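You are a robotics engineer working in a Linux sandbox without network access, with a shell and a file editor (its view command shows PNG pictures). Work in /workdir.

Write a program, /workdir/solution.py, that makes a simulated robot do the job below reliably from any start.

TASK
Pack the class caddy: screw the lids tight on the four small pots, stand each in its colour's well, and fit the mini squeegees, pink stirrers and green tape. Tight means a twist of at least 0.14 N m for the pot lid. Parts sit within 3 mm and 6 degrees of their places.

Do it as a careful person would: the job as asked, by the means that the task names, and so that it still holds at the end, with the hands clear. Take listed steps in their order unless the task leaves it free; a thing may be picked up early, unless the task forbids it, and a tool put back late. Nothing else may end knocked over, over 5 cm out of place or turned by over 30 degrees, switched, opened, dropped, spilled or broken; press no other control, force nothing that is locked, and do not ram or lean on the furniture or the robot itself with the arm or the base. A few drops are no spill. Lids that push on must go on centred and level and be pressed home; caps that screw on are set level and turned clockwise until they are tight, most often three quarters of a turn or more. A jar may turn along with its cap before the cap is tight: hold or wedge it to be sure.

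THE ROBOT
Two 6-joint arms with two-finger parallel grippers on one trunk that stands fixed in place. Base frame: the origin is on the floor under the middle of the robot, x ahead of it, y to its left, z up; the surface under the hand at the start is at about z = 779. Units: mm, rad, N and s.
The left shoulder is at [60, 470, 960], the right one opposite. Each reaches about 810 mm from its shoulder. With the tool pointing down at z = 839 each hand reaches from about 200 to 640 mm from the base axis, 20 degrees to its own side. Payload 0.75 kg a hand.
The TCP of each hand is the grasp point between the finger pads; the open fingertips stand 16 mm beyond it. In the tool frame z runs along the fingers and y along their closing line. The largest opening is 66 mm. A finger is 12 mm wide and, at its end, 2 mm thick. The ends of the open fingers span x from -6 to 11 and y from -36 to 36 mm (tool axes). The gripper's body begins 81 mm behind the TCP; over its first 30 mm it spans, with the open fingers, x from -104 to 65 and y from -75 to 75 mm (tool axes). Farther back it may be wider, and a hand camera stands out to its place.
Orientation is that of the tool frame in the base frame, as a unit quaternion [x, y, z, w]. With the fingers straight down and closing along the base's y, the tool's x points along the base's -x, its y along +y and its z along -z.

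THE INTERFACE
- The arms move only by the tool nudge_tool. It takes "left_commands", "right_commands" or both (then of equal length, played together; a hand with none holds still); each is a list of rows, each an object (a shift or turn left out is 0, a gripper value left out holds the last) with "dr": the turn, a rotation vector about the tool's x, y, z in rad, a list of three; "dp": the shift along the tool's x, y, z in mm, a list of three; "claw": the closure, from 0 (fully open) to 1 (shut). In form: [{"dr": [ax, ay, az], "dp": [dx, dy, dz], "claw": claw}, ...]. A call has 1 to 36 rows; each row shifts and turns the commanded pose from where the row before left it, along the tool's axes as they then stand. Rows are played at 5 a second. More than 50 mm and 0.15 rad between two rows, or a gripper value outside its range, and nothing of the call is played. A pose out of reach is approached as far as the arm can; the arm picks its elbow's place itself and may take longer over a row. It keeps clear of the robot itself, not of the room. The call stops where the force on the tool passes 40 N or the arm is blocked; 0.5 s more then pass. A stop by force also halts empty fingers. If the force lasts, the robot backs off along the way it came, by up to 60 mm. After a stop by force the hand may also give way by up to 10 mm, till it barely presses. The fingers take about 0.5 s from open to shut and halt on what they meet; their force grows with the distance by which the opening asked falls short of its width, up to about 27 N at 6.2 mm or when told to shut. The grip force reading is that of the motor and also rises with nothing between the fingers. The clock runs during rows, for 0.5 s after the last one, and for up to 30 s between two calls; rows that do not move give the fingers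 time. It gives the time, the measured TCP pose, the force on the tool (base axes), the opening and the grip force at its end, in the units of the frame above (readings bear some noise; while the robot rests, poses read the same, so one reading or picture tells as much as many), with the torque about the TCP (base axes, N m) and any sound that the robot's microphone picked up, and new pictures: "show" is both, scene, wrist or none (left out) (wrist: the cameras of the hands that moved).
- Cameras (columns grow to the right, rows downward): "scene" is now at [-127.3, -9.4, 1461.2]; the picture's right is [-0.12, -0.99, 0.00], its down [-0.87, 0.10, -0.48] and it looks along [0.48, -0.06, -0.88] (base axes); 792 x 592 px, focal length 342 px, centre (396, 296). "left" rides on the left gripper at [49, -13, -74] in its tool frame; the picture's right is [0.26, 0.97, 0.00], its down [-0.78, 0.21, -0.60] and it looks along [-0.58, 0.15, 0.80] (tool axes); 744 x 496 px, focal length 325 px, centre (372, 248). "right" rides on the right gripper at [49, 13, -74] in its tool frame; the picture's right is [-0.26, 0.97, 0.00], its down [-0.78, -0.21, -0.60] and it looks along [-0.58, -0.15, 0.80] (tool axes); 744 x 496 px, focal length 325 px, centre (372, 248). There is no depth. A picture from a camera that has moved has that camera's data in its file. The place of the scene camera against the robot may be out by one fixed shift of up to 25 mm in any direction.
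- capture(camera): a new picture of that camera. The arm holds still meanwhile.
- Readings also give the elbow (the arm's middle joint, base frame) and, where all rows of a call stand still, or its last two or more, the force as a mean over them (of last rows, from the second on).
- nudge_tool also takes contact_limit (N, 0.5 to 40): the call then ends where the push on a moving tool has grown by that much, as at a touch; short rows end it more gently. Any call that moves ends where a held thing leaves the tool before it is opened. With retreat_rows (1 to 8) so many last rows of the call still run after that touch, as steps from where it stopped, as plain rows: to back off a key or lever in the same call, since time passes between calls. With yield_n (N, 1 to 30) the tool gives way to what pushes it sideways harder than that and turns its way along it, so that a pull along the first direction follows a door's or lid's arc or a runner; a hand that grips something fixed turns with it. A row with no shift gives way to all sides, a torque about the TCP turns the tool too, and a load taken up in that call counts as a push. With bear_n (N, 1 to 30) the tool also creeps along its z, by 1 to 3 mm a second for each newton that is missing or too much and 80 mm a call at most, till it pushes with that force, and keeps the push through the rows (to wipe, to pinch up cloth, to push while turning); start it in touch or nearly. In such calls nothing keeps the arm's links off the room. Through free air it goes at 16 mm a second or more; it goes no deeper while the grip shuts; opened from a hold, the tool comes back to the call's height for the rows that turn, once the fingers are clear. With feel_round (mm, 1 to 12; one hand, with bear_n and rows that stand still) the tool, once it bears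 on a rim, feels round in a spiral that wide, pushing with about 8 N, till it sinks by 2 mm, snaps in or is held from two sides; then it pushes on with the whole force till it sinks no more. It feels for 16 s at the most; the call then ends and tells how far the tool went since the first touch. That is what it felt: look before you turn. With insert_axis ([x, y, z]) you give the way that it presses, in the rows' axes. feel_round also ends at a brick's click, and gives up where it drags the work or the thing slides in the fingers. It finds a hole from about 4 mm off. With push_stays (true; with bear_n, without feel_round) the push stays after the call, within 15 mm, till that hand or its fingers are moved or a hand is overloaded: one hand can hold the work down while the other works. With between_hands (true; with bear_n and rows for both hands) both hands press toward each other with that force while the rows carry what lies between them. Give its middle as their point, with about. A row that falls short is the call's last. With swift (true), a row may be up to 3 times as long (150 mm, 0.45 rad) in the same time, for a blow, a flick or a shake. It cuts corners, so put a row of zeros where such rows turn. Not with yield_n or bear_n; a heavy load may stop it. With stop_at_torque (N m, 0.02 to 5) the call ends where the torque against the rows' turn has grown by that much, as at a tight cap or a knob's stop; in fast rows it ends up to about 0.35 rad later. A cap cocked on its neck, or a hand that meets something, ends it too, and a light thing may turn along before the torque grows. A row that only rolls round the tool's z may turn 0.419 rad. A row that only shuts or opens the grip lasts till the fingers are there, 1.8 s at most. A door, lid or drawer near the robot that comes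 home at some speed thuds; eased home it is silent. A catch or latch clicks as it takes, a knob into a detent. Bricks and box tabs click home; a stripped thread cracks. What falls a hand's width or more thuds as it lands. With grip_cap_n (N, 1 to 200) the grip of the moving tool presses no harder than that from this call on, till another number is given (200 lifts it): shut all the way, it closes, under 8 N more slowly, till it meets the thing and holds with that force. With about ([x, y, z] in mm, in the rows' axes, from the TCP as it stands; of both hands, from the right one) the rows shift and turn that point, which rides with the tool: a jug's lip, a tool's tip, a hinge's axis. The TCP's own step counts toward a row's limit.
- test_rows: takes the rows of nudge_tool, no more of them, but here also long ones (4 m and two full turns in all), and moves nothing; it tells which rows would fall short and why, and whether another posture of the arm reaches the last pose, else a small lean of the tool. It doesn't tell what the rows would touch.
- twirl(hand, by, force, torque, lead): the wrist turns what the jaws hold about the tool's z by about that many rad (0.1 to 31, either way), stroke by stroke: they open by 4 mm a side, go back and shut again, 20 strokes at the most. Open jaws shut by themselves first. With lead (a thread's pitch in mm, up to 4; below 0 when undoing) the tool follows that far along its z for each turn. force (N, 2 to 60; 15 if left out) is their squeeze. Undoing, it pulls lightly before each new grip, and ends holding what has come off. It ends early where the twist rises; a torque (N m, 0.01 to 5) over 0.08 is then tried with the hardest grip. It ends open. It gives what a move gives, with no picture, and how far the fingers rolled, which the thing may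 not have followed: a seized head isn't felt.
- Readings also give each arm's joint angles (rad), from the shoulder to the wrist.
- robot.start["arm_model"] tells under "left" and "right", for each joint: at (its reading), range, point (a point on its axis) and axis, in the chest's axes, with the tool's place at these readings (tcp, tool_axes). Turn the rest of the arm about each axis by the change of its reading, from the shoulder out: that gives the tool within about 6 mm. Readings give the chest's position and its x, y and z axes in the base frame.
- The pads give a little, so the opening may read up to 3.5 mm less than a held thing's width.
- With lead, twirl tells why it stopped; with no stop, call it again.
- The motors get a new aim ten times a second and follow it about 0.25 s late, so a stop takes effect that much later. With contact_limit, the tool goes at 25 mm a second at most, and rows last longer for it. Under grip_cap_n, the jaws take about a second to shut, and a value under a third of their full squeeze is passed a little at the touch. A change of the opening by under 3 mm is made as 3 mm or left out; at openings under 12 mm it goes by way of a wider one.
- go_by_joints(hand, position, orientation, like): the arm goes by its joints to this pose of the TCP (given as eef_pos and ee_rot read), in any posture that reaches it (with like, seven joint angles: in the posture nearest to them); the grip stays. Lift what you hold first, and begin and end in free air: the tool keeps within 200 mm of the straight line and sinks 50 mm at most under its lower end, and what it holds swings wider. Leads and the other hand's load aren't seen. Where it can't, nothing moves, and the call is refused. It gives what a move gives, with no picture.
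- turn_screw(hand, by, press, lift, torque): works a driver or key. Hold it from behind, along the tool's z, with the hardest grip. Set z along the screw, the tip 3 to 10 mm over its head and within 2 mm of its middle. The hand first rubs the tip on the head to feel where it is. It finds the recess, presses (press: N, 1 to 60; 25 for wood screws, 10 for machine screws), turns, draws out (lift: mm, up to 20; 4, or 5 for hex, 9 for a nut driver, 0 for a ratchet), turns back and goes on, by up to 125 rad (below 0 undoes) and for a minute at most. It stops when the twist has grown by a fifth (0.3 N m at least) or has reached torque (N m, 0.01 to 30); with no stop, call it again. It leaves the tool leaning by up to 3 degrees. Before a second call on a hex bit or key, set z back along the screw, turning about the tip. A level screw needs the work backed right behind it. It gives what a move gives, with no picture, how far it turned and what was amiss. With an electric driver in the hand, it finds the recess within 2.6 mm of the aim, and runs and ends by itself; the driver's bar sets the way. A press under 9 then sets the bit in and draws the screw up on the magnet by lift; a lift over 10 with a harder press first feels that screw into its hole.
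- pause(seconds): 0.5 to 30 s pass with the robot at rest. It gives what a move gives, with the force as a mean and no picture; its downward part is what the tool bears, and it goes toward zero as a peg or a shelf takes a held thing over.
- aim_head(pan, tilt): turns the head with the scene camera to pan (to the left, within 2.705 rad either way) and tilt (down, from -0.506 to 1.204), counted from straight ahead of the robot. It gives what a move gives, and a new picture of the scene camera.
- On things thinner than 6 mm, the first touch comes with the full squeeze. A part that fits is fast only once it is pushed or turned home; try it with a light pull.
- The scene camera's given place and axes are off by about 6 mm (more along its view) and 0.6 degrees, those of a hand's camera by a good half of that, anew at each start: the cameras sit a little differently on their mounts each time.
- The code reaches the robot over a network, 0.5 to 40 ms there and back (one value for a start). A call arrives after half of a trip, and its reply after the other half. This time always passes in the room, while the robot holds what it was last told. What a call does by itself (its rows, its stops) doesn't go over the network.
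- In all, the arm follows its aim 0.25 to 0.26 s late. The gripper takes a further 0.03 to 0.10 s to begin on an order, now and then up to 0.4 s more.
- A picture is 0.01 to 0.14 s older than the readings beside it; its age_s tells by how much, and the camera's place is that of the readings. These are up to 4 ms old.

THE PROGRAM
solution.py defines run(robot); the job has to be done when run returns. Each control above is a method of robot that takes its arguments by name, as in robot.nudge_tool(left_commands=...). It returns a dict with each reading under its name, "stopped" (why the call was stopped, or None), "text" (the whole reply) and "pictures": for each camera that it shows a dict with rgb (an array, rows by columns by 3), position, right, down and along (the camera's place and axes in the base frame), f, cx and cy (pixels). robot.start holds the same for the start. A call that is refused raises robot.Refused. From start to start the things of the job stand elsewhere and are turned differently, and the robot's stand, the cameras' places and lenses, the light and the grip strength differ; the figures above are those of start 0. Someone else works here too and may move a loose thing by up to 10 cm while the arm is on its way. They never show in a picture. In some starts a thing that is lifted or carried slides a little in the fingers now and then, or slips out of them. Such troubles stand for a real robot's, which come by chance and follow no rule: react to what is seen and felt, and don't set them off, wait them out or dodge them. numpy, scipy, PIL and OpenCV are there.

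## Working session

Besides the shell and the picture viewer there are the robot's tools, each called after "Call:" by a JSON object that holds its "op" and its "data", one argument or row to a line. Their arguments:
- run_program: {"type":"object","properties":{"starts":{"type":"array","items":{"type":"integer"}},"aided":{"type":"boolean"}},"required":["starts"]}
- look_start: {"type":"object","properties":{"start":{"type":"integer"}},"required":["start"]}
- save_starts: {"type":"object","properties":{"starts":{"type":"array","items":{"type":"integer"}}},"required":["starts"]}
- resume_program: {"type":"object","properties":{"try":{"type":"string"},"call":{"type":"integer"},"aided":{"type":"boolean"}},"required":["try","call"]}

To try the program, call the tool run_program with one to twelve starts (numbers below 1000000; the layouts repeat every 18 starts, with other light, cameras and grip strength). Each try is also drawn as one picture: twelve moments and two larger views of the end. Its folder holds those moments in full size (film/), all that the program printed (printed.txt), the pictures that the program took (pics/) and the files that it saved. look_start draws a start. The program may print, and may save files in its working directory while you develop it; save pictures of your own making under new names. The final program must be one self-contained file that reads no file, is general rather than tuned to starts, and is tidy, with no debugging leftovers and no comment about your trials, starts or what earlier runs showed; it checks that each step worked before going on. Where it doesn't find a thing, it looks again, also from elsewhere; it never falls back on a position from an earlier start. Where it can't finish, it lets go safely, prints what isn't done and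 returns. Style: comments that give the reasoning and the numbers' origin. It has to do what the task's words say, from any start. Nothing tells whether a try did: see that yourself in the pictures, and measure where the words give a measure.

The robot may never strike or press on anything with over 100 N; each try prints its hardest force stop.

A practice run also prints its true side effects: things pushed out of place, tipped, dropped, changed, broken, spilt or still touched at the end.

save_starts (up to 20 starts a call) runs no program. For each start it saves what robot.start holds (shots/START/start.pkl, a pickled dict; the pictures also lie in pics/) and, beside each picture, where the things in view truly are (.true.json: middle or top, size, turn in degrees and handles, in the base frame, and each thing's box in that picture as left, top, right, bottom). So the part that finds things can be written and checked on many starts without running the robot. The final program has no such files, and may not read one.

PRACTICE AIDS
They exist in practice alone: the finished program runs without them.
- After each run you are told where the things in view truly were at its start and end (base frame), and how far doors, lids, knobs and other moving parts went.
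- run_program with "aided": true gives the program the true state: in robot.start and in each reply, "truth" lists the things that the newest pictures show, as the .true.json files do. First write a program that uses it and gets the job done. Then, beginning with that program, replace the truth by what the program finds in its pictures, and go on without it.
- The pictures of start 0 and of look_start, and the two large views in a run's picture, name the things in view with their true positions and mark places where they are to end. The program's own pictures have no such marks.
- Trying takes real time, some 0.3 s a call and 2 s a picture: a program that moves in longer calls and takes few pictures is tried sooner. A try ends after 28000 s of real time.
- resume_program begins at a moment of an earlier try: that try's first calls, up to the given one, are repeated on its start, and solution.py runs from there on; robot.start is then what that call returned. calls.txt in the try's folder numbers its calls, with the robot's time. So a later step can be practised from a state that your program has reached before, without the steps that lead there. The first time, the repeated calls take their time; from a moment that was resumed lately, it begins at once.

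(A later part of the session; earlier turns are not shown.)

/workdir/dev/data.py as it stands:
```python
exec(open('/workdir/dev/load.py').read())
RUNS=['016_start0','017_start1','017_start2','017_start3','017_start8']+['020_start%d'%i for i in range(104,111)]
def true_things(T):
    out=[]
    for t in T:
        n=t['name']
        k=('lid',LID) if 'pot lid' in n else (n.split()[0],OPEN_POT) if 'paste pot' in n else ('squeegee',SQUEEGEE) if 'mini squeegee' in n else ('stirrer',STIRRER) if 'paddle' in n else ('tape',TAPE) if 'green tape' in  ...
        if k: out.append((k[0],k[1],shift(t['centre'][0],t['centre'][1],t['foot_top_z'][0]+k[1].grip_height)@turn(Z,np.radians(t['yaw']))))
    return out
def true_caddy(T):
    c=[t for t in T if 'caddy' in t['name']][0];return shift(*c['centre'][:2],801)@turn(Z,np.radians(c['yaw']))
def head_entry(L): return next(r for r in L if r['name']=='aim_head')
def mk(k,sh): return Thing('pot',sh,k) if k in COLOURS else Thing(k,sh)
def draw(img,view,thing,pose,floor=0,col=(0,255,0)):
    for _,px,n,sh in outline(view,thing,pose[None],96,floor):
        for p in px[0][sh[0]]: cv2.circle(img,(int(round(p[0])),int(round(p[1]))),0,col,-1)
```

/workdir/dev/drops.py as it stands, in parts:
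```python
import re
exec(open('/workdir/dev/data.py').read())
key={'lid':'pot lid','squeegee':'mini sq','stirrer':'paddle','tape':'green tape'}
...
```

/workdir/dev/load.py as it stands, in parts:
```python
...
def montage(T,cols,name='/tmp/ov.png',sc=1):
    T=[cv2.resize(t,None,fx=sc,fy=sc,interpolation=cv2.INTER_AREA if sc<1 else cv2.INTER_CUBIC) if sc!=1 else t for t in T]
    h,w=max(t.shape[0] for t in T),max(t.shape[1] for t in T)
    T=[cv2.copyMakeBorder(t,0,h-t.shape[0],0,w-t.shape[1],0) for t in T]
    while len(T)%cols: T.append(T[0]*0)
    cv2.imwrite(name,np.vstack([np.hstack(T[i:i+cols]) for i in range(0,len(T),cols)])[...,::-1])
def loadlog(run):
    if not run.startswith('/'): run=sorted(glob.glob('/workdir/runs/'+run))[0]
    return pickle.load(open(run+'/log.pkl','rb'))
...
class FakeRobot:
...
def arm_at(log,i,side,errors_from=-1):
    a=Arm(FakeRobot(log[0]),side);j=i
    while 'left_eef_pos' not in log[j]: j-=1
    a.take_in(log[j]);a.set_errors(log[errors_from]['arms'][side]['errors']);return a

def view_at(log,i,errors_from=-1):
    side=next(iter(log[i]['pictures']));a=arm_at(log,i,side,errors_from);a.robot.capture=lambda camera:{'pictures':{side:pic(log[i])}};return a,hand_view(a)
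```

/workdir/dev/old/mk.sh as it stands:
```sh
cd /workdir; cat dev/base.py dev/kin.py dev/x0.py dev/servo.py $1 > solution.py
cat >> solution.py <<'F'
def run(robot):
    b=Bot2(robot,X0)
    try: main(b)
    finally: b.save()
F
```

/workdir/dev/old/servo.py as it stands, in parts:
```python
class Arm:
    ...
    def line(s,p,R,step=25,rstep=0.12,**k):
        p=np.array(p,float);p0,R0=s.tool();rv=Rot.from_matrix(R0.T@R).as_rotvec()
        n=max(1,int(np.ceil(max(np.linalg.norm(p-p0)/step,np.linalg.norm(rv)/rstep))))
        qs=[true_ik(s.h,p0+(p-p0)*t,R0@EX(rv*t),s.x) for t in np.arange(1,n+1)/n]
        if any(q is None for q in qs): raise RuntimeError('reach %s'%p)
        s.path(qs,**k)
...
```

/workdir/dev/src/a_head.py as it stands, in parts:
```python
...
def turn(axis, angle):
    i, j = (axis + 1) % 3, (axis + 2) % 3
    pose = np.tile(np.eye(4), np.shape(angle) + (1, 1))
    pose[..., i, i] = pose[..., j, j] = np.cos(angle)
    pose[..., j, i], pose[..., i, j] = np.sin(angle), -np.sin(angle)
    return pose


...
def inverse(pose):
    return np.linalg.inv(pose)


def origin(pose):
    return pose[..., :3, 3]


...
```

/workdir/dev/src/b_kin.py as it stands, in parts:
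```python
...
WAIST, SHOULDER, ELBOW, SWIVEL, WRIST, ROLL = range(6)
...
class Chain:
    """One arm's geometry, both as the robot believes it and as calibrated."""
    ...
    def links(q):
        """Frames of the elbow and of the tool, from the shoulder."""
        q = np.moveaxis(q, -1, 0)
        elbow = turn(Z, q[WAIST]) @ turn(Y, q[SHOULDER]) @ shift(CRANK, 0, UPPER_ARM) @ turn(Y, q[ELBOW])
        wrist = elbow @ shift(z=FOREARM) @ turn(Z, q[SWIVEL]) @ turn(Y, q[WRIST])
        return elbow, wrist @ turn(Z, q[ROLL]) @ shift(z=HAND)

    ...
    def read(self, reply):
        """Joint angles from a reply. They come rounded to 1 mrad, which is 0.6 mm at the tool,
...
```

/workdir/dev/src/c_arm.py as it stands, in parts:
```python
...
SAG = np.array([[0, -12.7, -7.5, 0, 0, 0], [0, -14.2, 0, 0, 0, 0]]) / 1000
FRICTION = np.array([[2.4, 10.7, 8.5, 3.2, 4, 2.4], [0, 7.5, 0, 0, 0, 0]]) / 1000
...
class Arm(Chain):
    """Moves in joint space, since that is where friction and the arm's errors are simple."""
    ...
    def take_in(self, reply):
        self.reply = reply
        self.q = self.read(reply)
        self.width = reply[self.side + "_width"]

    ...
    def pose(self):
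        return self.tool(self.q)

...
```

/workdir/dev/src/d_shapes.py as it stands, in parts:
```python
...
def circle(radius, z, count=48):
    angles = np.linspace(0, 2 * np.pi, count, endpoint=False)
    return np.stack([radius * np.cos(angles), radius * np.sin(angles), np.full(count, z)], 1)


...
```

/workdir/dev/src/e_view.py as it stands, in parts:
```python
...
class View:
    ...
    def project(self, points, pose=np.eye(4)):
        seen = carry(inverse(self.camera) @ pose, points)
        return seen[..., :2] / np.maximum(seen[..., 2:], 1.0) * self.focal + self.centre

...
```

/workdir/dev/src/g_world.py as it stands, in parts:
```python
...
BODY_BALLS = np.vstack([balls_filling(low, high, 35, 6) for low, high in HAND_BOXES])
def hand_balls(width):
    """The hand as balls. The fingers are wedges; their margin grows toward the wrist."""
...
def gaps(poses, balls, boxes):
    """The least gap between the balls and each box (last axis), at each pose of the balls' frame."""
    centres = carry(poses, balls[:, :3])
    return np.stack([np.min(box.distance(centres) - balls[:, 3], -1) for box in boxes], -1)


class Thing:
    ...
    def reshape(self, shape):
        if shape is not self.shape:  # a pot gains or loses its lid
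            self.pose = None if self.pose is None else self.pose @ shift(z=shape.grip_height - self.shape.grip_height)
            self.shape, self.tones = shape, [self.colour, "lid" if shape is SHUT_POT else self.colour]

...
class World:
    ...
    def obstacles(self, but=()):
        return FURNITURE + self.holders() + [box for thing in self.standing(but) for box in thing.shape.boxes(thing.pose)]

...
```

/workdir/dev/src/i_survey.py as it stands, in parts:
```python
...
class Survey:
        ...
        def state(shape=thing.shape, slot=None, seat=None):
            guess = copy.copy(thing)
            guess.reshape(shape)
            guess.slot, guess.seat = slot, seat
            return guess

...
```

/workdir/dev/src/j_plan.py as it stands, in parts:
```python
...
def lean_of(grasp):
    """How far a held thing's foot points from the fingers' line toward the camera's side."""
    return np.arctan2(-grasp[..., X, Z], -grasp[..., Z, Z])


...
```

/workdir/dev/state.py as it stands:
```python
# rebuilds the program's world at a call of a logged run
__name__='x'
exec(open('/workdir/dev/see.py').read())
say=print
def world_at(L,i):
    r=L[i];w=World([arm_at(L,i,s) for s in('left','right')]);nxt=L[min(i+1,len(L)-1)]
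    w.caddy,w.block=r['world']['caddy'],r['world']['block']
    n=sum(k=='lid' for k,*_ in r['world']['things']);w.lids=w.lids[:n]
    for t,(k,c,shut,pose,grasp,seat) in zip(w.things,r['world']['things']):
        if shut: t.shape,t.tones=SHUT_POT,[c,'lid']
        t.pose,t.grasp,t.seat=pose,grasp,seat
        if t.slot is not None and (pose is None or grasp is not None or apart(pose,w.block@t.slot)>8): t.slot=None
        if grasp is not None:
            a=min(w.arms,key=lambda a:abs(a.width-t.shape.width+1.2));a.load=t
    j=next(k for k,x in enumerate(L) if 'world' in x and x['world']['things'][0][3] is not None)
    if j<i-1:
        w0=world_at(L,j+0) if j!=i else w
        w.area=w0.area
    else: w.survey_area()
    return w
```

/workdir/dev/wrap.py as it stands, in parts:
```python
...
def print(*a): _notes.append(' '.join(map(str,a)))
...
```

```bash
cd /workdir && cat dev/src/b_kin.py; ls runs/044_start51; grep -n "lean" runs/04[234]_start*/notes.txt | grep -v "lean" | head -1; python3 - <<'E'
import glob,re
# tape leans and number of pecks
for f in sorted(glob.glob('/workdir/runs/0[34]*_start*/notes.txt')):
    s=open(f).read()
    i=s.find('fit a tape')
    if i<0: continue
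    m=re.search(r'\n\[\d+ \d+\]   (\[.*lean (-?[\d.]+))',s[i:])
    if m:
        t=m.group(1);print(f.split('/')[-2],m.group(2),t.count('[')-t.count('home'),t.count('home'),end=' | ')
E
```

```text
# ---------------------------------------------------------------------------------------------
# Kinematics
# ---------------------------------------------------------------------------------------------

# Links as robot.start["arm_model"] gives them; the upper arm is cranked by 59.55 mm.
CRANK, UPPER_ARM, FOREARM, HAND = 59.55, 300.0, 300.0, 199.7
UPPER_SPAN, CRANK_ANGLE = np.hypot(CRANK, UPPER_ARM), np.arctan2(CRANK, UPPER_ARM)
WAIST, SHOULDER, ELBOW, SWIVEL, WRIST, ROLL = range(6)
# The joints' ranges, less a margin. The elbow and the wrist stay 0.2 rad short of
# straight: there the robot, which is sent poses and not angles, could choose another posture.
JOINT_MIN = np.array([-2.9, -1.7, CRANK_ANGLE + 0.2, -2.9, 0.2, -3.0])
JOINT_MAX = np.array([2.9, 1.18, 3.0, 2.9, 2.15, 3.0])
SPARE = np.array([0.04, 0.04, 0.14, 0.04, 0.04, 0.04])  # kept by plans for later corrections: 6 mm of reach
# How far a real arm is expected to differ from its model, after the task's figures: the place
# (3) and tilt (2) of its stand, its joints' zeros (6), its camera's place (3) and turn (3).
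ERROR_SPREAD = np.array([8, 8, 12] + [0.01] * 2 + [0.05] * 6 + [2.5, 2.5, 6] + [0.005] * 3)


def tool_reading(reply, side):
    return frame(reply[side + "_eef_pos"], Rotation.from_quat(reply[side + "_ee_rot"]).as_matrix())


def camera_reading(picture):
    axes = np.transpose([picture["right"], picture["down"], picture["along"]])
    return frame(picture["position"], Rotation.from_matrix(axes).as_matrix())


class Chain:
    """One arm's geometry, both as the robot believes it and as calibrated."""

    def __init__(self, side, start):
        model = start["arm_model"][side]
        self.side = side
        self.shoulder = np.round(np.add(start["chest position"], model["point"][1]))
        handed = np.sign(model["axis"][0][Z])  # the left arm counts its turning joints the other way
        self.signs = np.array([handed, 1, 1, handed, 1, handed])
        self.given_mount = inverse(tool_reading(start, side)) @ camera_reading(start["pictures"][side])
        self.set_errors(np.zeros(len(ERROR_SPREAD)))

    def set_errors(self, errors):
        self.errors = errors
        self.stand = step_pose(np.r_[self.shoulder + errors[:3], errors[3:5], 0])
        self.zeros = errors[5:11]
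        self.mount = self.given_mount @ step_pose(errors[11:])

    @staticmethod
    def links(q):
        """Frames of the elbow and of the tool, from the shoulder."""
        q = np.moveaxis(q, -1, 0)
        elbow = turn(Z, q[WAIST]) @ turn(Y, q[SHOULDER]) @ shift(CRANK, 0, UPPER_ARM) @ turn(Y, q[ELBOW])
        wrist = elbow @ shift(z=FOREARM) @ turn(Z, q[SWIVEL]) @ turn(Y, q[WRIST])
        return elbow, wrist @ turn(Z, q[ROLL]) @ shift(z=HAND)

    def believed(self, q):
        return shift(*self.shoulder) @ self.links(q)[1]

    def elbow(self, q):
        return self.stand @ self.links(q + self.zeros)[0]

    def tool(self, q):
        return self.stand @ self.links(q + self.zeros)[1]

    def camera(self, q):
        return self.tool(q) @ self.mount

    def jacobian(self, q):
        """The tool's step, in its own axes, for each rad of each joint (6 x 6)."""
        return step_between(self.believed(q), self.believed(q + 1e-5 * np.eye(6))).T / 1e-5

    def read(self, reply):
        """Joint angles from a reply. They come rounded to 1 mrad, which is 0.6 mm at the tool,
        so they are blended with the pose reading; each weighs by the inverse of its rounding."""
        q = np.delete(reply[self.side + "_joint angles"], 2) * self.signs
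        weights = np.array([10, 10, 10, 1500, 1500, 1500])
        rows = np.vstack([self.jacobian(q) * weights[:, None], 3000 * np.eye(6)])
        misfit = step_between(self.believed(q), tool_reading(reply, self.side)) * weights
        return q + np.linalg.lstsq(rows, np.r_[misfit, np.zeros(6)], rcond=None)[0]

    def solve(self, pose, pull_in=False):
        """Joint readings that put the real tool at the pose(s); NaN where there are none.
        With pull_in, a pose that is too far out is brought in level toward the shoulder."""
        pose = inverse(self.stand) @ pose
        wrist = origin(pose) - HAND * pose[..., :3, Z]
        out, up = length(wrist[..., :2]), wrist[..., Z]
        straight, bent = UPPER_SPAN ** 2 + FOREARM ** 2, 2 * UPPER_SPAN * FOREARM
        if pull_in:
            reach = straight + bent * np.cos(JOINT_MIN[ELBOW] - CRANK_ANGLE + self.zeros[ELBOW] + SPARE[ELBOW])
            out = np.minimum(out, np.sqrt(np.maximum(reach - up ** 2, 1.0)))
        bend = np.arccos(np.clip((out ** 2 + up ** 2 - straight) / bent, -1, 1))
        rise = np.arctan2(out, up) - np.arctan2(FOREARM * np.sin(bend), UPPER_SPAN + FOREARM * np.cos(bend))
        waist = np.arctan2(wrist[..., Y], wrist[..., X])
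        rest = turn(Y, -rise - bend) @ turn(Z, -waist) @ pose
        q = np.stack([waist, rise - CRANK_ANGLE, bend + CRANK_ANGLE,
                      np.arctan2(rest[..., Y, Z], rest[..., X, Z]), tilt_of(rest),
                      np.arctan2(rest[..., Z, Y], -rest[..., Z, X])], -1) - self.zeros
        return np.where(np.all((q >= JOINT_MIN) & (q <= JOINT_MAX), -1, keepdims=True), q, np.nan)


def reached(q):
    return ~np.isnan(q[..., 0])
calls.txt
film
film.png
log.pkl
notes.txt
pics
printed.txt
solution.py
031_start18 -0.39 1 1 | 031_start19 -0.32 1 1 | 031_start22 -0.40 1 1 | 032_start19 -0.47 4 1 | 032_start22 -0.39 1 1 | 032_start23 -0.40 1 1 | 032_start24 -0.65 1 1 | 033_start18 -0.43 2 1 | 033_start19 -0.39 2 1 | 033_start22 -0.38 1 1 | 033_start23 0.84 7 2 | 034_start18 -0.37 1 1 | 034_start19 -0.15 1 1 | 034_start24 -0.61 2 1 | 034_start27 -0.66 1 1 | 034_start3 -0.26 1 1 | 034_start8 -0.78 1 1 | 037_start20 0.65 1 1 | 037_start22 0.53 2 1 | 038_start10 -0.49 1 1 | 038_start11 -0.26 1 1 | 038_start12 -0.14 1 1 | 038_start13 -0.41 1 1 | 038_start14 -0.29 2 1 | 038_start7 -0.80 1 1 | 039_start10 -0.66 1 1 | 039_start13 -0.27 1 1 | 039_start15 -0.77 2 1 | 039_start7 -0.80 5 1 | 040_start10 -0.67 1 1 | 040_start13 -0.27 1 1 | 040_start15 -0.79 1 1 | 040_start16 0.12 1 1 | 040_start17 0.64 1 1 | 040_start4 -0.43 4 1 | 040_start5 -0.26 1 1 | 040_start9 -0.64 1 2 | 042_start1 -0.29 1 1 | 042_start11 -0.44 2 1 | 042_start14 -0.26 1 1 | 042_start2 -0.81 2 1 | 042_start3 -0.27 2 1 | 042_start6 -0.53 1 1 | 042_start7 -0.76 5 1 | 042_start8 -0.79 1 1 | 043_start36 -0.46 3 1 | 043_start37 -0.29 1 1 | 043_start38 -0.78 1 1 | 043_start39 -0.26 1 1 | 043_start42 -0.66 1 1 | 043_start43 -0.79 1 1 | 043_start44 -0.78 1 1 | 043_start47 -0.52 1 1 | 043_start48 -0.13 1 1 | 043_start50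 -0.27 1 1 | 044_start39 -0.26 1 1 | 044_start40 -0.44 2 1 | 044_start41 -0.38 1 1 | 044_start42 -0.66 1 1 | 044_start45 -0.66 1 1 | 044_start46 -0.53 1 1 | 044_start47 -0.35 2 1 | 044_start49 -0.26 1 1 | 044_start51 -0.87 10 4 | 044_start52 0.26 1 1 | 
```

```bash
cd /workdir && python3 - <<'E'
exec(open('/workdir/dev/state.py').read())
L=loadlog('044_start51')
for i in range(640,805):
    r=L[i]
    if 'right_commands' not in r['args'] or 'goes_home' not in r['stack']: continue
    W=world_at(L,i+2);a=arm_at(L,i,'right');aq=r['arms']['right']['aim_q']
    g=W.tape.grasp
    est=inverse(W.caddy)@a.pose@g
    bx=W.obstacles()
    gp=gaps(a.pose,BODY_BALLS,bx);gf=gaps(a.pose,hand_balls(a.width)[len(BODY_BALLS):],bx)
    t=[t for t in L[i+1]['truth'] if 'green tape' in t['name']][0]
    print(i,(origin(est)-[15,38,7.5]).round(1),'lean %.2f'%lean_of(g),origin(g).round(1),'true tilt',t['tilt'],t['centre'][2],'lead',((aq-a.q)*1000).round().astype(int),'F',np.array(r['right_force']).round().astype(int),'body',[(k,round(gp[k])) for k in np.argsort(gp)[:2]],'fing',[(int(k),round(gf[k])) for k in np.argsort(gf)[:4]])
print([(k,origin(inverse(W.caddy)@inverse(b.into)).round().tolist()) for k,b in enumerate(bx)])
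E
python3 dev/see.py 044_start51 780-803 1.2 "(130,60,620,460)"
```

```text
648 [-0.3  1.4  5.5] lean -0.88 [-0.9  0.2 10.4] true tilt 6 813.0 lead [  4   6 -25  -1   3  -5] F [-3 -2  6] body [(np.int64(10), 28), (np.int64(12), 32)] fing [(2, 6), (4, 7), (16, 9), (20, 10)]
650 [-0.1  2.   3.7] lean -0.86 [-0.9  0.2 10.3] true tilt 1 812.0 lead [  5   0   1  -7  -4 -16] F [ 0  2 10] body [(np.int64(12), 22), (np.int64(10), 22)] fing [(2, 4), (10, 6), (4, 7), (8, 8)]
657 [-1.   1.3  2.7] lean -0.88 [-1.   0.2 10.2] true tilt 2 811.0 lead [  5   0 -19  -5   5  -7] F [-10 -15   8] body [(np.int64(12), 23), (np.int64(10), 23)] fing [(2, 3), (10, 6), (4, 6), (8, 7)]
659 [-0.8  1.6  3.2] lean -0.87 [-1.   0.1 10.3] true tilt 1 812.0 lead [ 4 -2  4 -6  5 -9] F [5 8 6] body [(np.int64(12), 22), (np.int64(10), 22)] fing [(2, 3), (10, 6), (4, 6), (8, 7)]
680 [0.  1.  3.5] lean -0.92 [-1.1  0.2 10. ] true tilt 3 812.0 lead [ 4 -1  2 -5 -5 -6] F [-1  0  9] body [(np.int64(12), 22), (np.int64(10), 22)] fing [(2, 3), (10, 6), (4, 7), (8, 7)]
682 [-0.1  1.8  4.7] lean -0.90 [-1.2  0.1 10. ] true tilt 0 813.0 lead [  5  -2  12 -18 -13   9] F [-4 -1 11] body [(np.int64(0), 19), (np.int64(12), 20)] fing [(2, 5), (10, 6), (4, 7), (8, 7)]
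699 [-0.8  2.3  5.7] lean -0.93 [-1.2  0.1  9.8] true tilt 1 814.0 lead [  4  -4  -3  -7 -12   4] F [-10 -12   9] body [(np.int64(0), 18), (np.int64(12), 20)] fing [(2, 6), (10, 6), (4, 6), (8, 8)]
701 [-0.8  2.6  6.4] lean -0.95 [-1.2  0.1  9.6] true tilt 0 815.0 lead [ 3  0  3 12 -5 -7] F [ 0  1 12] body [(np.int64(0), 16), (np.int64(12), 19)] fing [(10, 6), (2, 6), (4, 6), (8, 7)]
743 [0.8 1.5 4.8] lean -0.91 [-2.   0.3  8.7] true tilt 1 813.0 lead [  0   0 -12  -7  -9 -12] F [-14 -13  11] body [(np.int64(10), 18), (np.int64(12), 20)] fing [(20, 3), (2, 4), (4, 6), (19, 9)]
745 [0.1 2.6 5.1] lean -0.92 [-2.   0.3  8.6] true tilt 2 813.0 lead [  5   0   3   2  -6 -25] F [-2  0 11] body [(np.int64(10), 16), (np.int64(12), 18)] fing [(20, 3), (2, 5), (4, 6), (19, 9)]
752 [-0.1  2.3  6.1] lean -0.94 [-2.1  0.3  8.5] true tilt 1 815.0 lead [  3   1 -14   5  -9 -18] F [-12 -12  11] body [(np.int64(10), 16), (np.int64(0), 17)] fing [(20, 4), (2, 6), (4, 6), (8, 9)]
754 [-0.3  2.9  6.6] lean -0.94 [-2.1  0.3  8.5] true tilt 2 815.0 lead [  5   2   7 -12  -7  -9] F [-4 -4 10] body [(np.int64(10), 15), (np.int64(0), 15)] fing [(20, 4), (2, 6), (4, 6), (19, 9)]
761 [0.3 1.5 7.7] lean -0.97 [-2.   0.3  8.3] true tilt 1 816.0 lead [ -1   6 -17   3  -8 -18] F [-12 -13  11] body [(np.int64(0), 14), (np.int64(10), 16)] fing [(20, 5), (4, 6), (2, 7), (8, 9)]
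763 [-0.3  2.3  8. ] lean -0.97 [-2.1  0.3  8.3] true tilt 1 816.0 lead [  5   5   8 -21  -7   3] F [-6 -4 12] body [(np.int64(0), 13), (np.int64(10), 15)] fing [(20, 5), (4, 7), (2, 8), (8, 9)]
775 [-0.4  3.2 10.5] lean -1.03 [-2.   0.3  8.1] true tilt 2 819.0 lead [  5   9 -17   9   3 -27] F [-12 -13  13] body [(np.int64(0), 7), (np.int64(12), 13)] fing [(20, 5), (4, 7), (8, 9), (19, 10)]
777 [-0.2  3.5 10.9] lean -1.03 [-2.1  0.3  8.1] true tilt 2 819.0 lead [  3   8   6  -7  -6 -26] F [-5 -5 14] body [(np.int64(0), 5), (np.int64(12), 12)] fing [(20, 5), (4, 6), (8, 9), (19, 10)]
[(0, [-4.0, -36.0, -412.0]), (1, [-14.0, -703.0, -383.0]), (2, [0.0, 0.0, -11.0]), (3, [220.0, -37.0, -8.0]), (4, [15.0, 38.0, 10.0]), (5, [-90.0, -28.0, -2.0]), (6, [-90.0, -28.0, 18.0]), (7, [-30.0, -28.0, -2.0]), (8, [-30.0, -28.0, 18.0]), (9, [30.0, -28.0, -2.0]), (10, [30.0, -28.0, 18.0]), (11, [90.0, -28.0, -2.0]), (12, [90.0, -28.0, 18.0]), (13, [-95.0, 38.0, 4.0]), (14, [-95.0, 38.0, 30.0]), (15, [-45.0, 38.0, 4.0]), (16, [-45.0, 38.0, 30.0]), (17, [103.0, 38.0, 12.0]), (18, [103.0, 38.0, 54.0]), (19, [68.0, 38.0, 12.0]), (20, [68.0, 38.0, 54.0])]
```

View /tmp/ov.png

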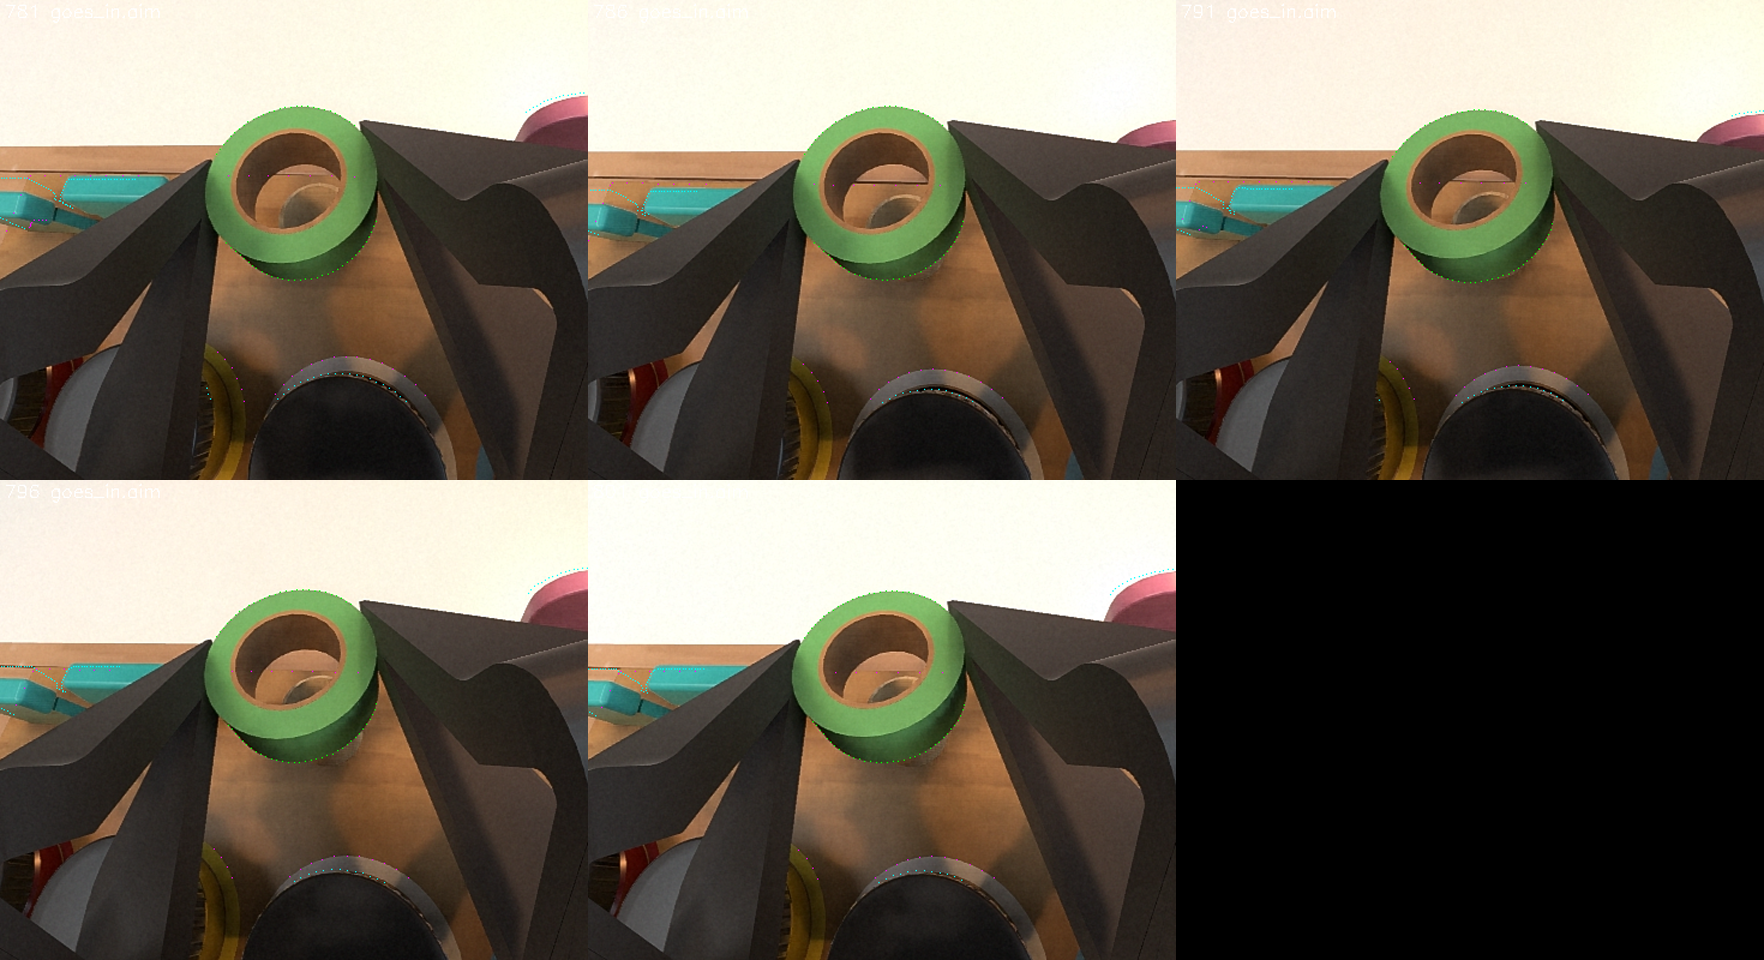

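```bash
cd /workdir && ls dev dev/exp; cat dev/load.py | head -70; cat dev/mk.sh; cat dev/exp/drop.py | head -40; grep -n "put_down\|set_aside\|\.bring(\|Leg(" dev/src/*.py
```

```text
dev:
aims.py
data.py
drops.py
exp
final.py
final.sh
load.py
mk.sh
mont.py
multi.py
old
parts.py
plan_dry.py
plan_world.py
rel.py
rel2.py
rel3.py
rel4.py
sb.sh
see.py
shapefit.py
src
state.py
trace.py
wrap.py
zoom.py

dev/exp:
aim.py
band.py
collect.py
drop.py
keep.py
lean.py
one.py
pin.py
pivot.py
strip.py
import glob,pickle,sys,time,json,os
for _f in sorted(glob.glob(''+os.environ.get('SRC','/workdir/dev/src')+'/*.py')): exec(compile(open(_f).read(),_f,'exec'))
np.set_printoptions(precision=2,suppress=True,linewidth=200)
def montage(T,cols,name='/tmp/ov.png',sc=1):
    T=[cv2.resize(t,None,fx=sc,fy=sc,interpolation=cv2.INTER_AREA if sc<1 else cv2.INTER_CUBIC) if sc!=1 else t for t in T]
    h,w=max(t.shape[0] for t in T),max(t.shape[1] for t in T)
    T=[cv2.copyMakeBorder(t,0,h-t.shape[0],0,w-t.shape[1],0) for t in T]
    while len(T)%cols: T.append(T[0]*0)
    cv2.imwrite(name,np.vstack([np.hstack(T[i:i+cols]) for i in range(0,len(T),cols)])[...,::-1])
def loadlog(run):
    if not run.startswith('/'): run=sorted(glob.glob('/workdir/runs/'+run))[0]
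    return pickle.load(open(run+'/log.pkl','rb'))
def pic(r,c=None):
    p=dict(r['pictures'][c or next(iter(r['pictures']))]);p['rgb']=cv2.imdecode(p['jpg'],1);return p
class FakeRobot:
    def __init__(s,start): s.start=start
def arm_at(log,i,side,errors_from=-1):
    a=Arm(FakeRobot(log[0]),side);j=i
    while 'left_eef_pos' not in log[j]: j-=1
    a.take_in(log[j]);a.set_errors(log[errors_from]['arms'][side]['errors']);return a

def view_at(log,i,errors_from=-1):
    side=next(iter(log[i]['pictures']));a=arm_at(log,i,side,errors_from);a.robot.capture=lambda camera:{'pictures':{side:pic(log[i])}};return a,hand_view(a)
cd /workdir; cat dev/src/*.py dev/wrap.py "$@" > solution.py; python3 -c "import solution"
_play=Arm.play
RNG=None;P_DROP=0.02
def play(self,rows):
    global RNG
    if RNG is None: RNG=np.random.default_rng(int(self.robot.start['left_eef_pos'][0]*10))
    st=[f.name for f in traceback.extract_stack()]
    carrying=self.load is not None and self.holds(self.load.shape) and ('travel' in st or 'pick' in st and 'slide' in st)
    if carrying and rows and 'dp' in rows[0] and RNG.random()<P_DROP*min(len(rows)+1,8):
        k=int(RNG.integers(len(rows)));rows=[dict(r) for r in rows[:k+1]][-36:] if k<36 else [dict(rows[0])]
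        rows[-1]['claw']=max(0,1-(self.width+10)/OPEN);name=self.load.name
        _play(self,rows);_play(self,[{'claw':1.0}]);self.aim_from_here()
        say('DROP',name,origin(self.pose).round());raise Setback('dropped')
    _play(self,rows)
Arm.play=play
dev/src/k_hands.py:82:    def put_down(self, arm, pose):
dev/src/k_hands.py:92:    def set_aside(self, arm):
dev/src/k_hands.py:97:        self.put_down(arm, Leg(self.world, thing, places[np.argmin(tolls)], TABLE, any_grip, rest=True).pose)
dev/src/k_hands.py:102:                self.set_aside(arm)
dev/src/k_hands.py:130:                    costs[thing] = Leg(self.world, thing, goal, level, preference).cost
dev/src/k_hands.py:141:            leg = Leg(self.world, thing, goal, level, preference)
dev/src/k_hands.py:147:                self.put_down(leg.arm, leg.pose)
dev/src/l_pack.py:116:        leg = self.hands.bring(self.thing, *goal)
dev/src/l_pack.py:203:            self.hands.set_aside(arm)  # for a fresh grip
dev/src/m_lids.py:72:            leg = hands.bring(pot, places[np.argmin(tolls)], TABLE, any_grip)
dev/src/m_lids.py:73:            hands.put_down(leg.arm, leg.pose)
dev/src/m_lids.py:93:                hands.bring(lid, over(pot, LID_SET), TABLE, level_grip_by(arm))
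dev/src/m_lids.py:244:            hands.bring(pot, pot.pose, TABLE, level_grip_by(arm))
dev/src/m_lids.py:246:        hands.put_down(arm, Leg(world, pot, world.caddy @ pot.seats[0], CADDY_TOP, any_grip, rest=True).pose)
```

```bash
cd /workdir && cat dev/src/m_lids.py
```

```text
# ---------------------------------------------------------------------------------------------
# Screwing the lids on
# ---------------------------------------------------------------------------------------------

LID_SET, LID_SEATED = 37.0, 33.0  # height of the lid's middle: set on the neck, and screwed down
LID_GRIP = 11.0  # from the TCP to the middle of a lid, when the fingertips just stay off the pot
STROKE = (-2.85, 2.85)  # of the wrist's roll; rising is clockwise, seen from above
PRESS = 7.0  # N, keeps the lid in its thread
TWIST = 0.28  # N m; twice what the task asks, as the reading of it is rough
FIRM_TWIST = 0.19  # still safely tight, if it is read several times running


def bearing(arm, poses):
    return np.arctan2(*(origin(poses) - arm.shoulder).T[[Y, X]])


def wound_back(arm, places, grasp):
    """The tool, straight down and with its wrist rolled back, that holds a round thing at a place."""
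    grasp = shift(*origin(grasp)) @ UPRIGHT
    places = shift(*origin(places).T) @ turn(Z, bearing(arm, places) + np.pi / 2)
    roll = np.nan_to_num(arm.solve(places @ inverse(grasp))[..., ROLL])
    return places @ turn(Z, roll - STROKE[0]) @ inverse(grasp)


def is_level(grasp):
    return abs(lean_of(grasp)) < 0.1


def slack_of(depth):
    """How much deeper a lid should be gripped, if that matters. Held by its top edge it slips,
    and fingers that reach past it would twist the pot too."""
    return depth - LID_GRIP if abs(depth - LID_GRIP) > 3 else 0.0


def level_grip_by(twister):
    return lambda arm, grasp: 0.0 if arm is twister and is_level(grasp) else np.inf


def over(pot, height):
    return pot.pose @ shift(z=height - pot.shape.grip_height)


class Lidder:
    """One hand sets the lid and runs it down. On the table the pot begins to turn along before
    the lid is tight, so it is then lifted by the lid and the other hand holds it for the rest."""

    def __init__(self, hands):
        self.hands, self.world = hands, hands.world

    def twisting_cost(self, arm, pot, places):
        """The cost of turning a lid all the way round, with the fingers straight down."""
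        tools = shift(*origin(places)[:, :2].T, TABLE + LID_SEATED + LID_GRIP) @ turn(Z, bearing(arm, places)) @ DOWN
        costs = strain(arm, np.stack([tools, shift(z=LOOK_BACK) @ tools]))
        boxes = self.world.obstacles(but=[pot])
        for i in np.flatnonzero(costs < np.inf):
            costs[i] += crowding(arm, (tools[i] @ spins(16))[:, None], 56, boxes)[0]
        return costs

    def prepare(self, pot):
        """See that the pot stands where an arm can twist its lid, and give that arm."""
        world, hands = self.world, self.hands
        for _ in range(3):
            costs = [self.twisting_cost(arm, pot, pot.pose[None])[0] for arm in world.arms]
            if min(costs) < RELAY_COST / 2 and tilt_of(pot.pose) < 0.3:
                return world.arms[np.argmin(costs)]
            hands.hold_nothing_but(pot)
            places, tolls = free_places(world, pot)
            tolls += apart(places, pot.pose) / 100
            tolls += np.min([self.twisting_cost(arm, pot, places) for arm in world.arms], 0)
            leg = hands.bring(pot, places[np.argmin(tolls)], TABLE, any_grip)
            hands.put_down(leg.arm, leg.pose)
        raise Setback(f"there is no room to turn a lid on the {pot.name}")

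    def set_lid(self, arm, pot):
        """A lid that comes down within about 1.5 mm of the middle takes hold on the neck. Farther
        off it sits cocked and 2 to 5 mm higher, and gets another peck."""
        world, hands = self.world, self.hands

        def tool_at(height):
            # A hand that bears down skids outward, so it is aimed 1 mm toward its shoulder.
            inward = shift(*unit(arm.shoulder[:2] - origin(pot.pose)[:2]))
            return inward @ wound_back(arm, over(pot, height), lid.grasp)

        def hanging(tools):
            return tools @ lid.grasp @ shift(z=pot.shape.grip_height - LID_SET)

        lid = hands.easiest(world.lids, over(pot, LID_SET), TABLE, level_grip_by(arm))
        pecked = touched = False
        for _ in range(12):
            if not pecked:
                hands.bring(lid, over(pot, LID_SET), TABLE, level_grip_by(arm))
            # From straight above the lid would hide the pot, so the hand stands back from it.
            aboves = shift(z=np.arange(0, 80, 10)) @ tool_at(LID_SET + 18)
            asides = aboves @ shift(x=-42)
            free = np.minimum(gaps(asides, world.balls(arm), world.obstacles()).min(-1), world.room(pot, hanging(asides)))
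            above, aside = aboves[np.argmax(free > 8)], asides[np.argmax(free > 8)]
            if pecked:
                arm.slide(above)
                arm.slide(aside)
            else:
                world.travel(arm, arm.solve(aside))
            view, planned = hand_view(arm), pot.pose
            hands.sight_load(view, arm)
            # The height is known to 2 mm at best. The proof that the lid has taken is that the pot comes along.
            hangs, *stands = match(view, pot, np.concatenate([[hanging(arm.pose)], grid((-8, 8), (-8, 8), 2) @ planned]))
            if touched: say('  hangs?',hangs.round(2),max(stands).round(2))
            if touched and max(stands) < max(hangs, FOUND + 0.05):
                arm.slide(above)
                arm.slide(tool_at(LID_SET - 1))
                return lid
            sight(world, view, pot)
            if apart(planned, pot.pose) > 15 or tilt_of(pot.pose) > 0.3:
                raise Setback(f"the {pot.name} has been moved")
            pecked, touched = is_level(lid.grasp), False
            if pecked:
                world.travel(arm, arm.solve(tool_at(LID_SET + 16)))
                arm.slide(tool_at(LID_SET + 9))
                arm.slide(tool_at(LID_SET - 3))
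                say('  set',origin(inverse(over(pot,LID_SET))@arm.pose@lid.grasp),'grasp',origin(lid.grasp),'%.2f'%lean_of(lid.grasp))
                height = (arm.pose @ lid.grasp - over(pot, LID_SET))[Z, 3]
                touched = height > -1
                if touched and height < 2.5:
                    return lid
        raise Setback(f"the lid would not go onto the {pot.name}")

    @staticmethod
    def roll(arm, angle, press=0.0):
        """Roll the wrist alone, while the other joints keep their place and press along the tool."""
        torques = arm.jacobian(arm.q)[Z] * press / 1000
        aim = arm.q + arm.lead(arm.q, np.tanh(2 * torques)) + torques / STIFFNESS
        arm.send([aim, np.r_[aim[:ROLL], angle]])

    def wind_back(self, arm):
        """Let go of the lid, roll back for another stroke and grip it again. The arm may creep by
        several mm as its wrist rolls, so it is the lid's height that is kept in mind."""
        pot = arm.load
        arm.relax()
        height = (arm.pose @ pot.grasp)[Z, 3]
        arm.grip(56)
        self.roll(arm, STROKE[0])
        if slack := slack_of(arm.pose[Z, 3] - height):
            arm.slide(arm.pose @ shift(z=slack))
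        pot.grasp = shift(z=arm.pose[Z, 3] - height - pot.grasp[Z, 3]) @ pot.grasp
        arm.grip(0)
        self.hands.check_hold(arm)

    def run_down(self, arm, pot):
        """Two strokes make 1.8 turns, and a lid is seated after about 1.2. The pot may be lifted
        by it once it has gone half of the way down."""
        before = arm.pose @ pot.grasp
        for stroke in range(4):
            self.roll(arm, STROKE[1], PRESS)
            sunk = (before - arm.pose @ pot.grasp)[Z, 3]
            say('  sank %.1f'%sunk,'depth %.1f'%pot.grasp[Z,3])
            self.wind_back(arm)
            if stroke > 0 and sunk > (LID_SET - LID_SEATED) / 2:
                break

    def meeting(self, arm, pot):
        """The nearest and lowest place where the other hand can grip the pot from the side:
        the pot's place, and that hand's pose as seen from there."""
        world, holder = self.world, self.world.other(arm)
        heights = TABLE + SHUT_POT.grip_height + np.arange(70, 200, 20)
        places = combine(grid((250, 600), (-250, 250), 50), shift(z=heights))
        places = places[world.over_table(carry(places, circle(25, 0, 8)))]  # in case it slips
        twists = wound_back(arm, places, pot.grasp)
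        costs = strain(arm, twists[None] @ turn(Z, -STROKE[0]))
        costs += apart(places, arm.pose) / 150 + (origin(places)[:, Z] - TABLE) / 40
        # The holder's fingers lie level, its camera below, its pads well under the lid's fingertips.
        headings = turn(Z, bearing(holder, places)[:, None] + np.linspace(-1.2, 1.2, 9))
        holds = shift(z=9 - SHUT_POT.grip_height) @ headings @ turn(Y, np.pi / 2) @ shift(z=-4)
        ways = places[:, None] @ holds @ shift(z=np.array([0, -35, -70]))[:, None, None]
        costs = costs[:, None] + strain(holder, ways)
        for place, heading in zip(*np.unravel_index(np.argsort(costs, None), costs.shape)):
            if costs[place, heading] == np.inf:
                break
            way, twister = ways[:, place, heading], world.arm_boxes(arm, arm.solve(twists[place]))
            if (gaps(way, hand_balls(OPEN), world.obstacles()).min() > 15 and gaps(way, BODY_BALLS, twister).min() > 15
                    and gaps(twists[place] @ spins(8), world.balls(arm), world.obstacles()).min() > 15
                    and world.free_way(holder, holder.solve(way[-1]), world.obstacles() + twister) is not None):
                return places[place], holds[place, heading]
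        raise Setback("the hands have no room to meet")

    def twist_by(self, arm, angle):
        """Roll on, and give the wrist's torque: the mean of its reading and of what its lag says."""
        if arm.q[ROLL] + angle > STROKE[1]:
            self.wind_back(arm)
        self.roll(arm, arm.q[ROLL] + angle)
        reading = -np.dot(arm.reply[arm.side + "_ft_torque"], arm.pose[:3, Z])
        return (reading + (arm.aim_q[ROLL] - arm.q[ROLL]) * STIFFNESS[ROLL]) / 2

    def twist_tight(self, arm, pot, friction):
        if slack_of(pot.grasp[Z, 3]):
            self.wind_back(arm)
        twists = [0.1]  # about what the table has held against
        # A weak grip may slip a little short of TWIST, and the lid would then walk out of the fingers.
        while twists[-1] < TWIST and min(twists[-4:]) < FIRM_TWIST:
            if len(twists) > 80:
                raise Setback(f"the lid of the {pot.name} does not get tight")
            # At the thread's end the twist rises by 3 N m for each rad, so only a loose lid gets long steps.
            twists.append(self.twist_by(arm, 0.3 if twists[-1] < 0.07 else 0.12) - friction)
        say('  twists',np.array(twists[1:]),'friction %.2f'%friction)
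        arm.relax()

    def tighten(self, arm, pot):
        world, holder = self.world, self.world.other(arm)
        place, hold = self.meeting(arm, pot)
        arm.slide(shift(z=15) @ arm.pose)
        world.travel(arm, arm.solve(wound_back(arm, place, pot.grasp)))
        self.hands.sight_load(hand_view(arm), arm)
        arm.slide(wound_back(arm, place, pot.grasp))
        friction = np.mean([self.twist_by(arm, 0.1) for _ in range(3)])  # the wrist's own, as it turns freely
        hold = shift(*origin(arm.pose @ pot.grasp)) @ hold
        holder.grip(OPEN)
        world.travel(holder, holder.solve(hold @ shift(z=-70)))
        holder.slide(hold @ shift(z=-35))
        holder.settle(hold, 1.8)
        holder.grip(0)
        if not holder.holds(OPEN_POT):
            if holder.width < 5 and arm.holds(LID):  # there is nothing under the lid
                arm.load = world.take_lid_off(pot)
                arm.load.pose, arm.load.grasp = over(pot, LID_SET), pot.grasp
                pot.lose(pot.pose)
            raise Setback(f"the {holder.side} hand missed the {pot.name}")
        self.twist_tight(arm, pot, friction)
        pot.tight = True
        holder.grip(OPEN)
        holder.slide(holder.pose @ shift(z=-70))
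        world.park(holder)

    def shut(self, pot):
        world, hands = self.world, self.hands
        if pot.pose is None:
            raise Setback(f"the {pot.name} is not in sight")
        arm = self.prepare(pot)
        if pot.shape is OPEN_POT:
            lid = self.set_lid(arm, pot)
            world.put_lid_on(pot, lid)
            arm.load, pot.grasp = pot, lid.grasp
            self.run_down(arm, pot)
        else:
            hands.bring(pot, pot.pose, TABLE, level_grip_by(arm))
        self.tighten(arm, pot)
        hands.put_down(arm, Leg(world, pot, world.caddy @ pot.seats[0], CADDY_TOP, any_grip, rest=True).pose)
```

```bash
cd /workdir && cat > /tmp/t20.py <<'E'
exec(open('/workdir/dev/load.py').read())
rows=[]
for d in sorted(glob.glob('/workdir/runs/04[234]_start*')):
    try: L=loadlog(d)
    except Exception as e: continue
    A={s:Arm(FakeRobot(L[0]),s) for s in('left','right')}
    for i in range(2,len(L)):
        r=L[i];sides=[k[:-9] for k in r['args'] if k.endswith('commands')]
        if not sides or 'left_eef_pos' not in r: continue
        s=sides[0];st=r['stack']
        if st[-1]!='follow' and 'follow' not in st: continue
        a=A[s];q0=a.q.copy();a.take_in(r);q=a.q;aq=r['arms'][s]['aim_q']
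        kind='slide' if 'slide' in st else 'travel'
        free=not any(k in st for k in('goes_home','set_lid','put_down','run')) or 'travel' in st
        if 'run' in st[-5:-2] : free=False
        free = 'travel' in st or ('seize' in st and 'settle' not in st) or 'let_go' in st or ('pick' in st and 'seize' not in st) or 'tighten' in st and 'settle' not in st and 'twist_tight' not in st
        rows.append((d[-10:],s,kind,free,q0,q.copy(),aq.copy(),st[-4]))
pickle.dump(rows,open('/tmp/leads.pkl','wb'));print(len(rows))
E
time python3 /tmp/t20.py; cat > /tmp/t21.py <<'E'
exec(open('/workdir/dev/load.py').read())
R=[r for r in pickle.load(open('/tmp/leads.pkl','rb')) if r[3]]
for kind in 'slide','travel':
  S=[r for r in R if r[2]==kind]
  q0,q,aq=(np.array([r[k] for r in S]) for k in(4,5,6))
  lead=(aq-q)*1000;way=np.sign(q-q0)
  el,tool=Chain.links(q)
  ax={SWIVEL:el[:,:3,Z],WRIST:(el@turn(Z,q[:,SWIVEL]))[:,:3,Y],ROLL:tool[:,:3,Z],ELBOW:el[:,:3,Y],SHOULDER:el[:,:3,Y],WAIST:np.tile([0,0,1.],(len(q),1))}
  print(kind,len(S))
  for j in range(6):
    m=np.abs(q-q0)[:,j]>0.012
    gz=np.cross(tool[:,:3,Z],[0,0,-1.]);gx=np.cross(tool[:,:3,X],[0,0,-1.]);gf=np.cross(el[:,:3,Z],[0,0,-1.])
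    tz,tx,tf=((g*ax[j]).sum(1) for g in(gz,gx,gf))
    old=(np.c_[np.ones(len(q)),q[:,1]]@SAG[:,j]+way[:,j]*(np.c_[np.ones(len(q)),q[:,1]]@FRICTION[:,j]))*1000
    F=np.c_[np.ones(len(q)),q[:,1],tz,tx,way[:,j],way[:,j]*q[:,1],way[:,j]*np.abs(tz)]
    f=least_squares(lambda p:(F@p-lead[:,j])[m],np.zeros(7),loss='soft_l1',f_scale=3)
    print(' ',j,m.sum(),'old mad %.2f new %.2f'%(np.median(np.abs(old-lead[:,j])[m])*1.48,np.median(np.abs(f.fun))*1.48),'1,sh,tz,tx,way,way*sh,way|tz|',f.x.round(1))
E
python3 /tmp/t21.py
```

```text
12952
slide 2158
  0 777 old mad 2.00 new 1.70 1,sh,tz,tx,way,way*sh,way|tz| [ 0.2 -0.3 19.3  5.8  2.8 -1.7  0. ]
  1 1996 old mad 4.10 new 3.60 1,sh,tz,tx,way,way*sh,way|tz| [-12.  -12.3  -1.1   0.2  10.8   7.    0.5]
  2 1640 old mad 5.94 new 5.57 1,sh,tz,tx,way,way*sh,way|tz| [-6.  -2.  -2.1 -0.6  6.9 -1.3  2. ]
  3 740 old mad 5.91 new 4.41 1,sh,tz,tx,way,way*sh,way|tz| [-1.8  3.  -6.3  2.4  2.5 -2.7  5.7]
  4 1967 old mad 5.08 new 4.55 1,sh,tz,tx,way,way*sh,way|tz| [-0.4  1.1 -4.   0.8  4.6 -1.7 -0.5]
  5 886 old mad 5.14 new 4.85 1,sh,tz,tx,way,way*sh,way|tz| [  1.2  -1.3 -48.   12.7   2.5  -0.9   0. ]
travel 6439
  0 4071 old mad 3.68 new 2.91 1,sh,tz,tx,way,way*sh,way|tz| [ 0.2  0.3 -2.8  4.   2.2 -2.8  0. ]
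  1 5948 old mad 4.13 new 3.97 1,sh,tz,tx,way,way*sh,way|tz| [-12.1 -13.3  -1.9   0.2  11.    6.9   0.3]
  2 6086 old mad 6.74 new 6.56 1,sh,tz,tx,way,way*sh,way|tz| [-8.2 -0.2 -0.8 -0.4  7.8 -0.  -0.7]
  3 4361 old mad 4.01 new 3.26 1,sh,tz,tx,way,way*sh,way|tz| [-0.   0.1 -7.2  1.5  2.4 -0.9  3.3]
  4 6186 old mad 5.34 new 5.03 1,sh,tz,tx,way,way*sh,way|tz| [ 0.3  0.6 -3.9  0.9  3.7  0.2 -0.8]
  5 5285 old mad 4.73 new 4.71 1,sh,tz,tx,way,way*sh,way|tz| [-0.  -0.4  4.5  2.1  3.5 -0.1  0. ]
real	0m10.203s
user	0m8.739s
sys	0m1.518s
```

```bash
cd /workdir && cat > /tmp/t22.py <<'E'
exec(open('/workdir/dev/data.py').read())
L=loadlog('044_start51')
T=[]
idx=[i for i,r in enumerate(L) if 'right' in r['pictures'] and arm_at(L,i,'right').width>60]
print(idx)
for i in idx[2],idx[-1]:
    a,v=view_at(L,i)
    xs,zs=np.meshgrid(np.arange(-50,50,0.2),np.arange(-85,25,0.2))
    for y in -a.width/2,:
        P=np.stack([xs,np.full_like(xs,y),zs],-1).reshape(-1,3)
        px=v.project(P,a.pose).reshape(xs.shape+(2,)).astype(np.float32)
        img=cv2.remap((255*(v.rgb/255.)**0.5).astype(np.uint8),px[...,0],px[...,1],cv2.INTER_LINEAR)
        f=lambda x,z:(int((x+50)*5),int((z+85)*5))
        for g in range(-40,50,10): cv2.line(img,f(g,-85),f(g,-82),(255,255,0));cv2.putText(img,str(g),f(g-2,-78),0,0.35,(255,255,0))
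        for g in range(-80,25,10): cv2.line(img,f(-50,g),f(-47,g),(255,255,0));cv2.putText(img,str(g),f(-46,g),0,0.35,(255,255,0))
        cv2.line(img,f(-6,16),f(-6-7.2,16-72),(0,255,0));cv2.line(img,f(10.5,16),f(10.5+0.29*72,16-72),(0,255,0));cv2.circle(img,f(-18.5,-31.3),3,(255,0,0),-1)
        T+=[img,(255*(v.rgb/255.)**0.5).astype(np.uint8)]
montage(T,2)
E
python3 /tmp/t22.py
```

```text
[0, 36, 40, 42, 46, 50, 54, 57, 61, 123, 196, 289, 417, 597]
```

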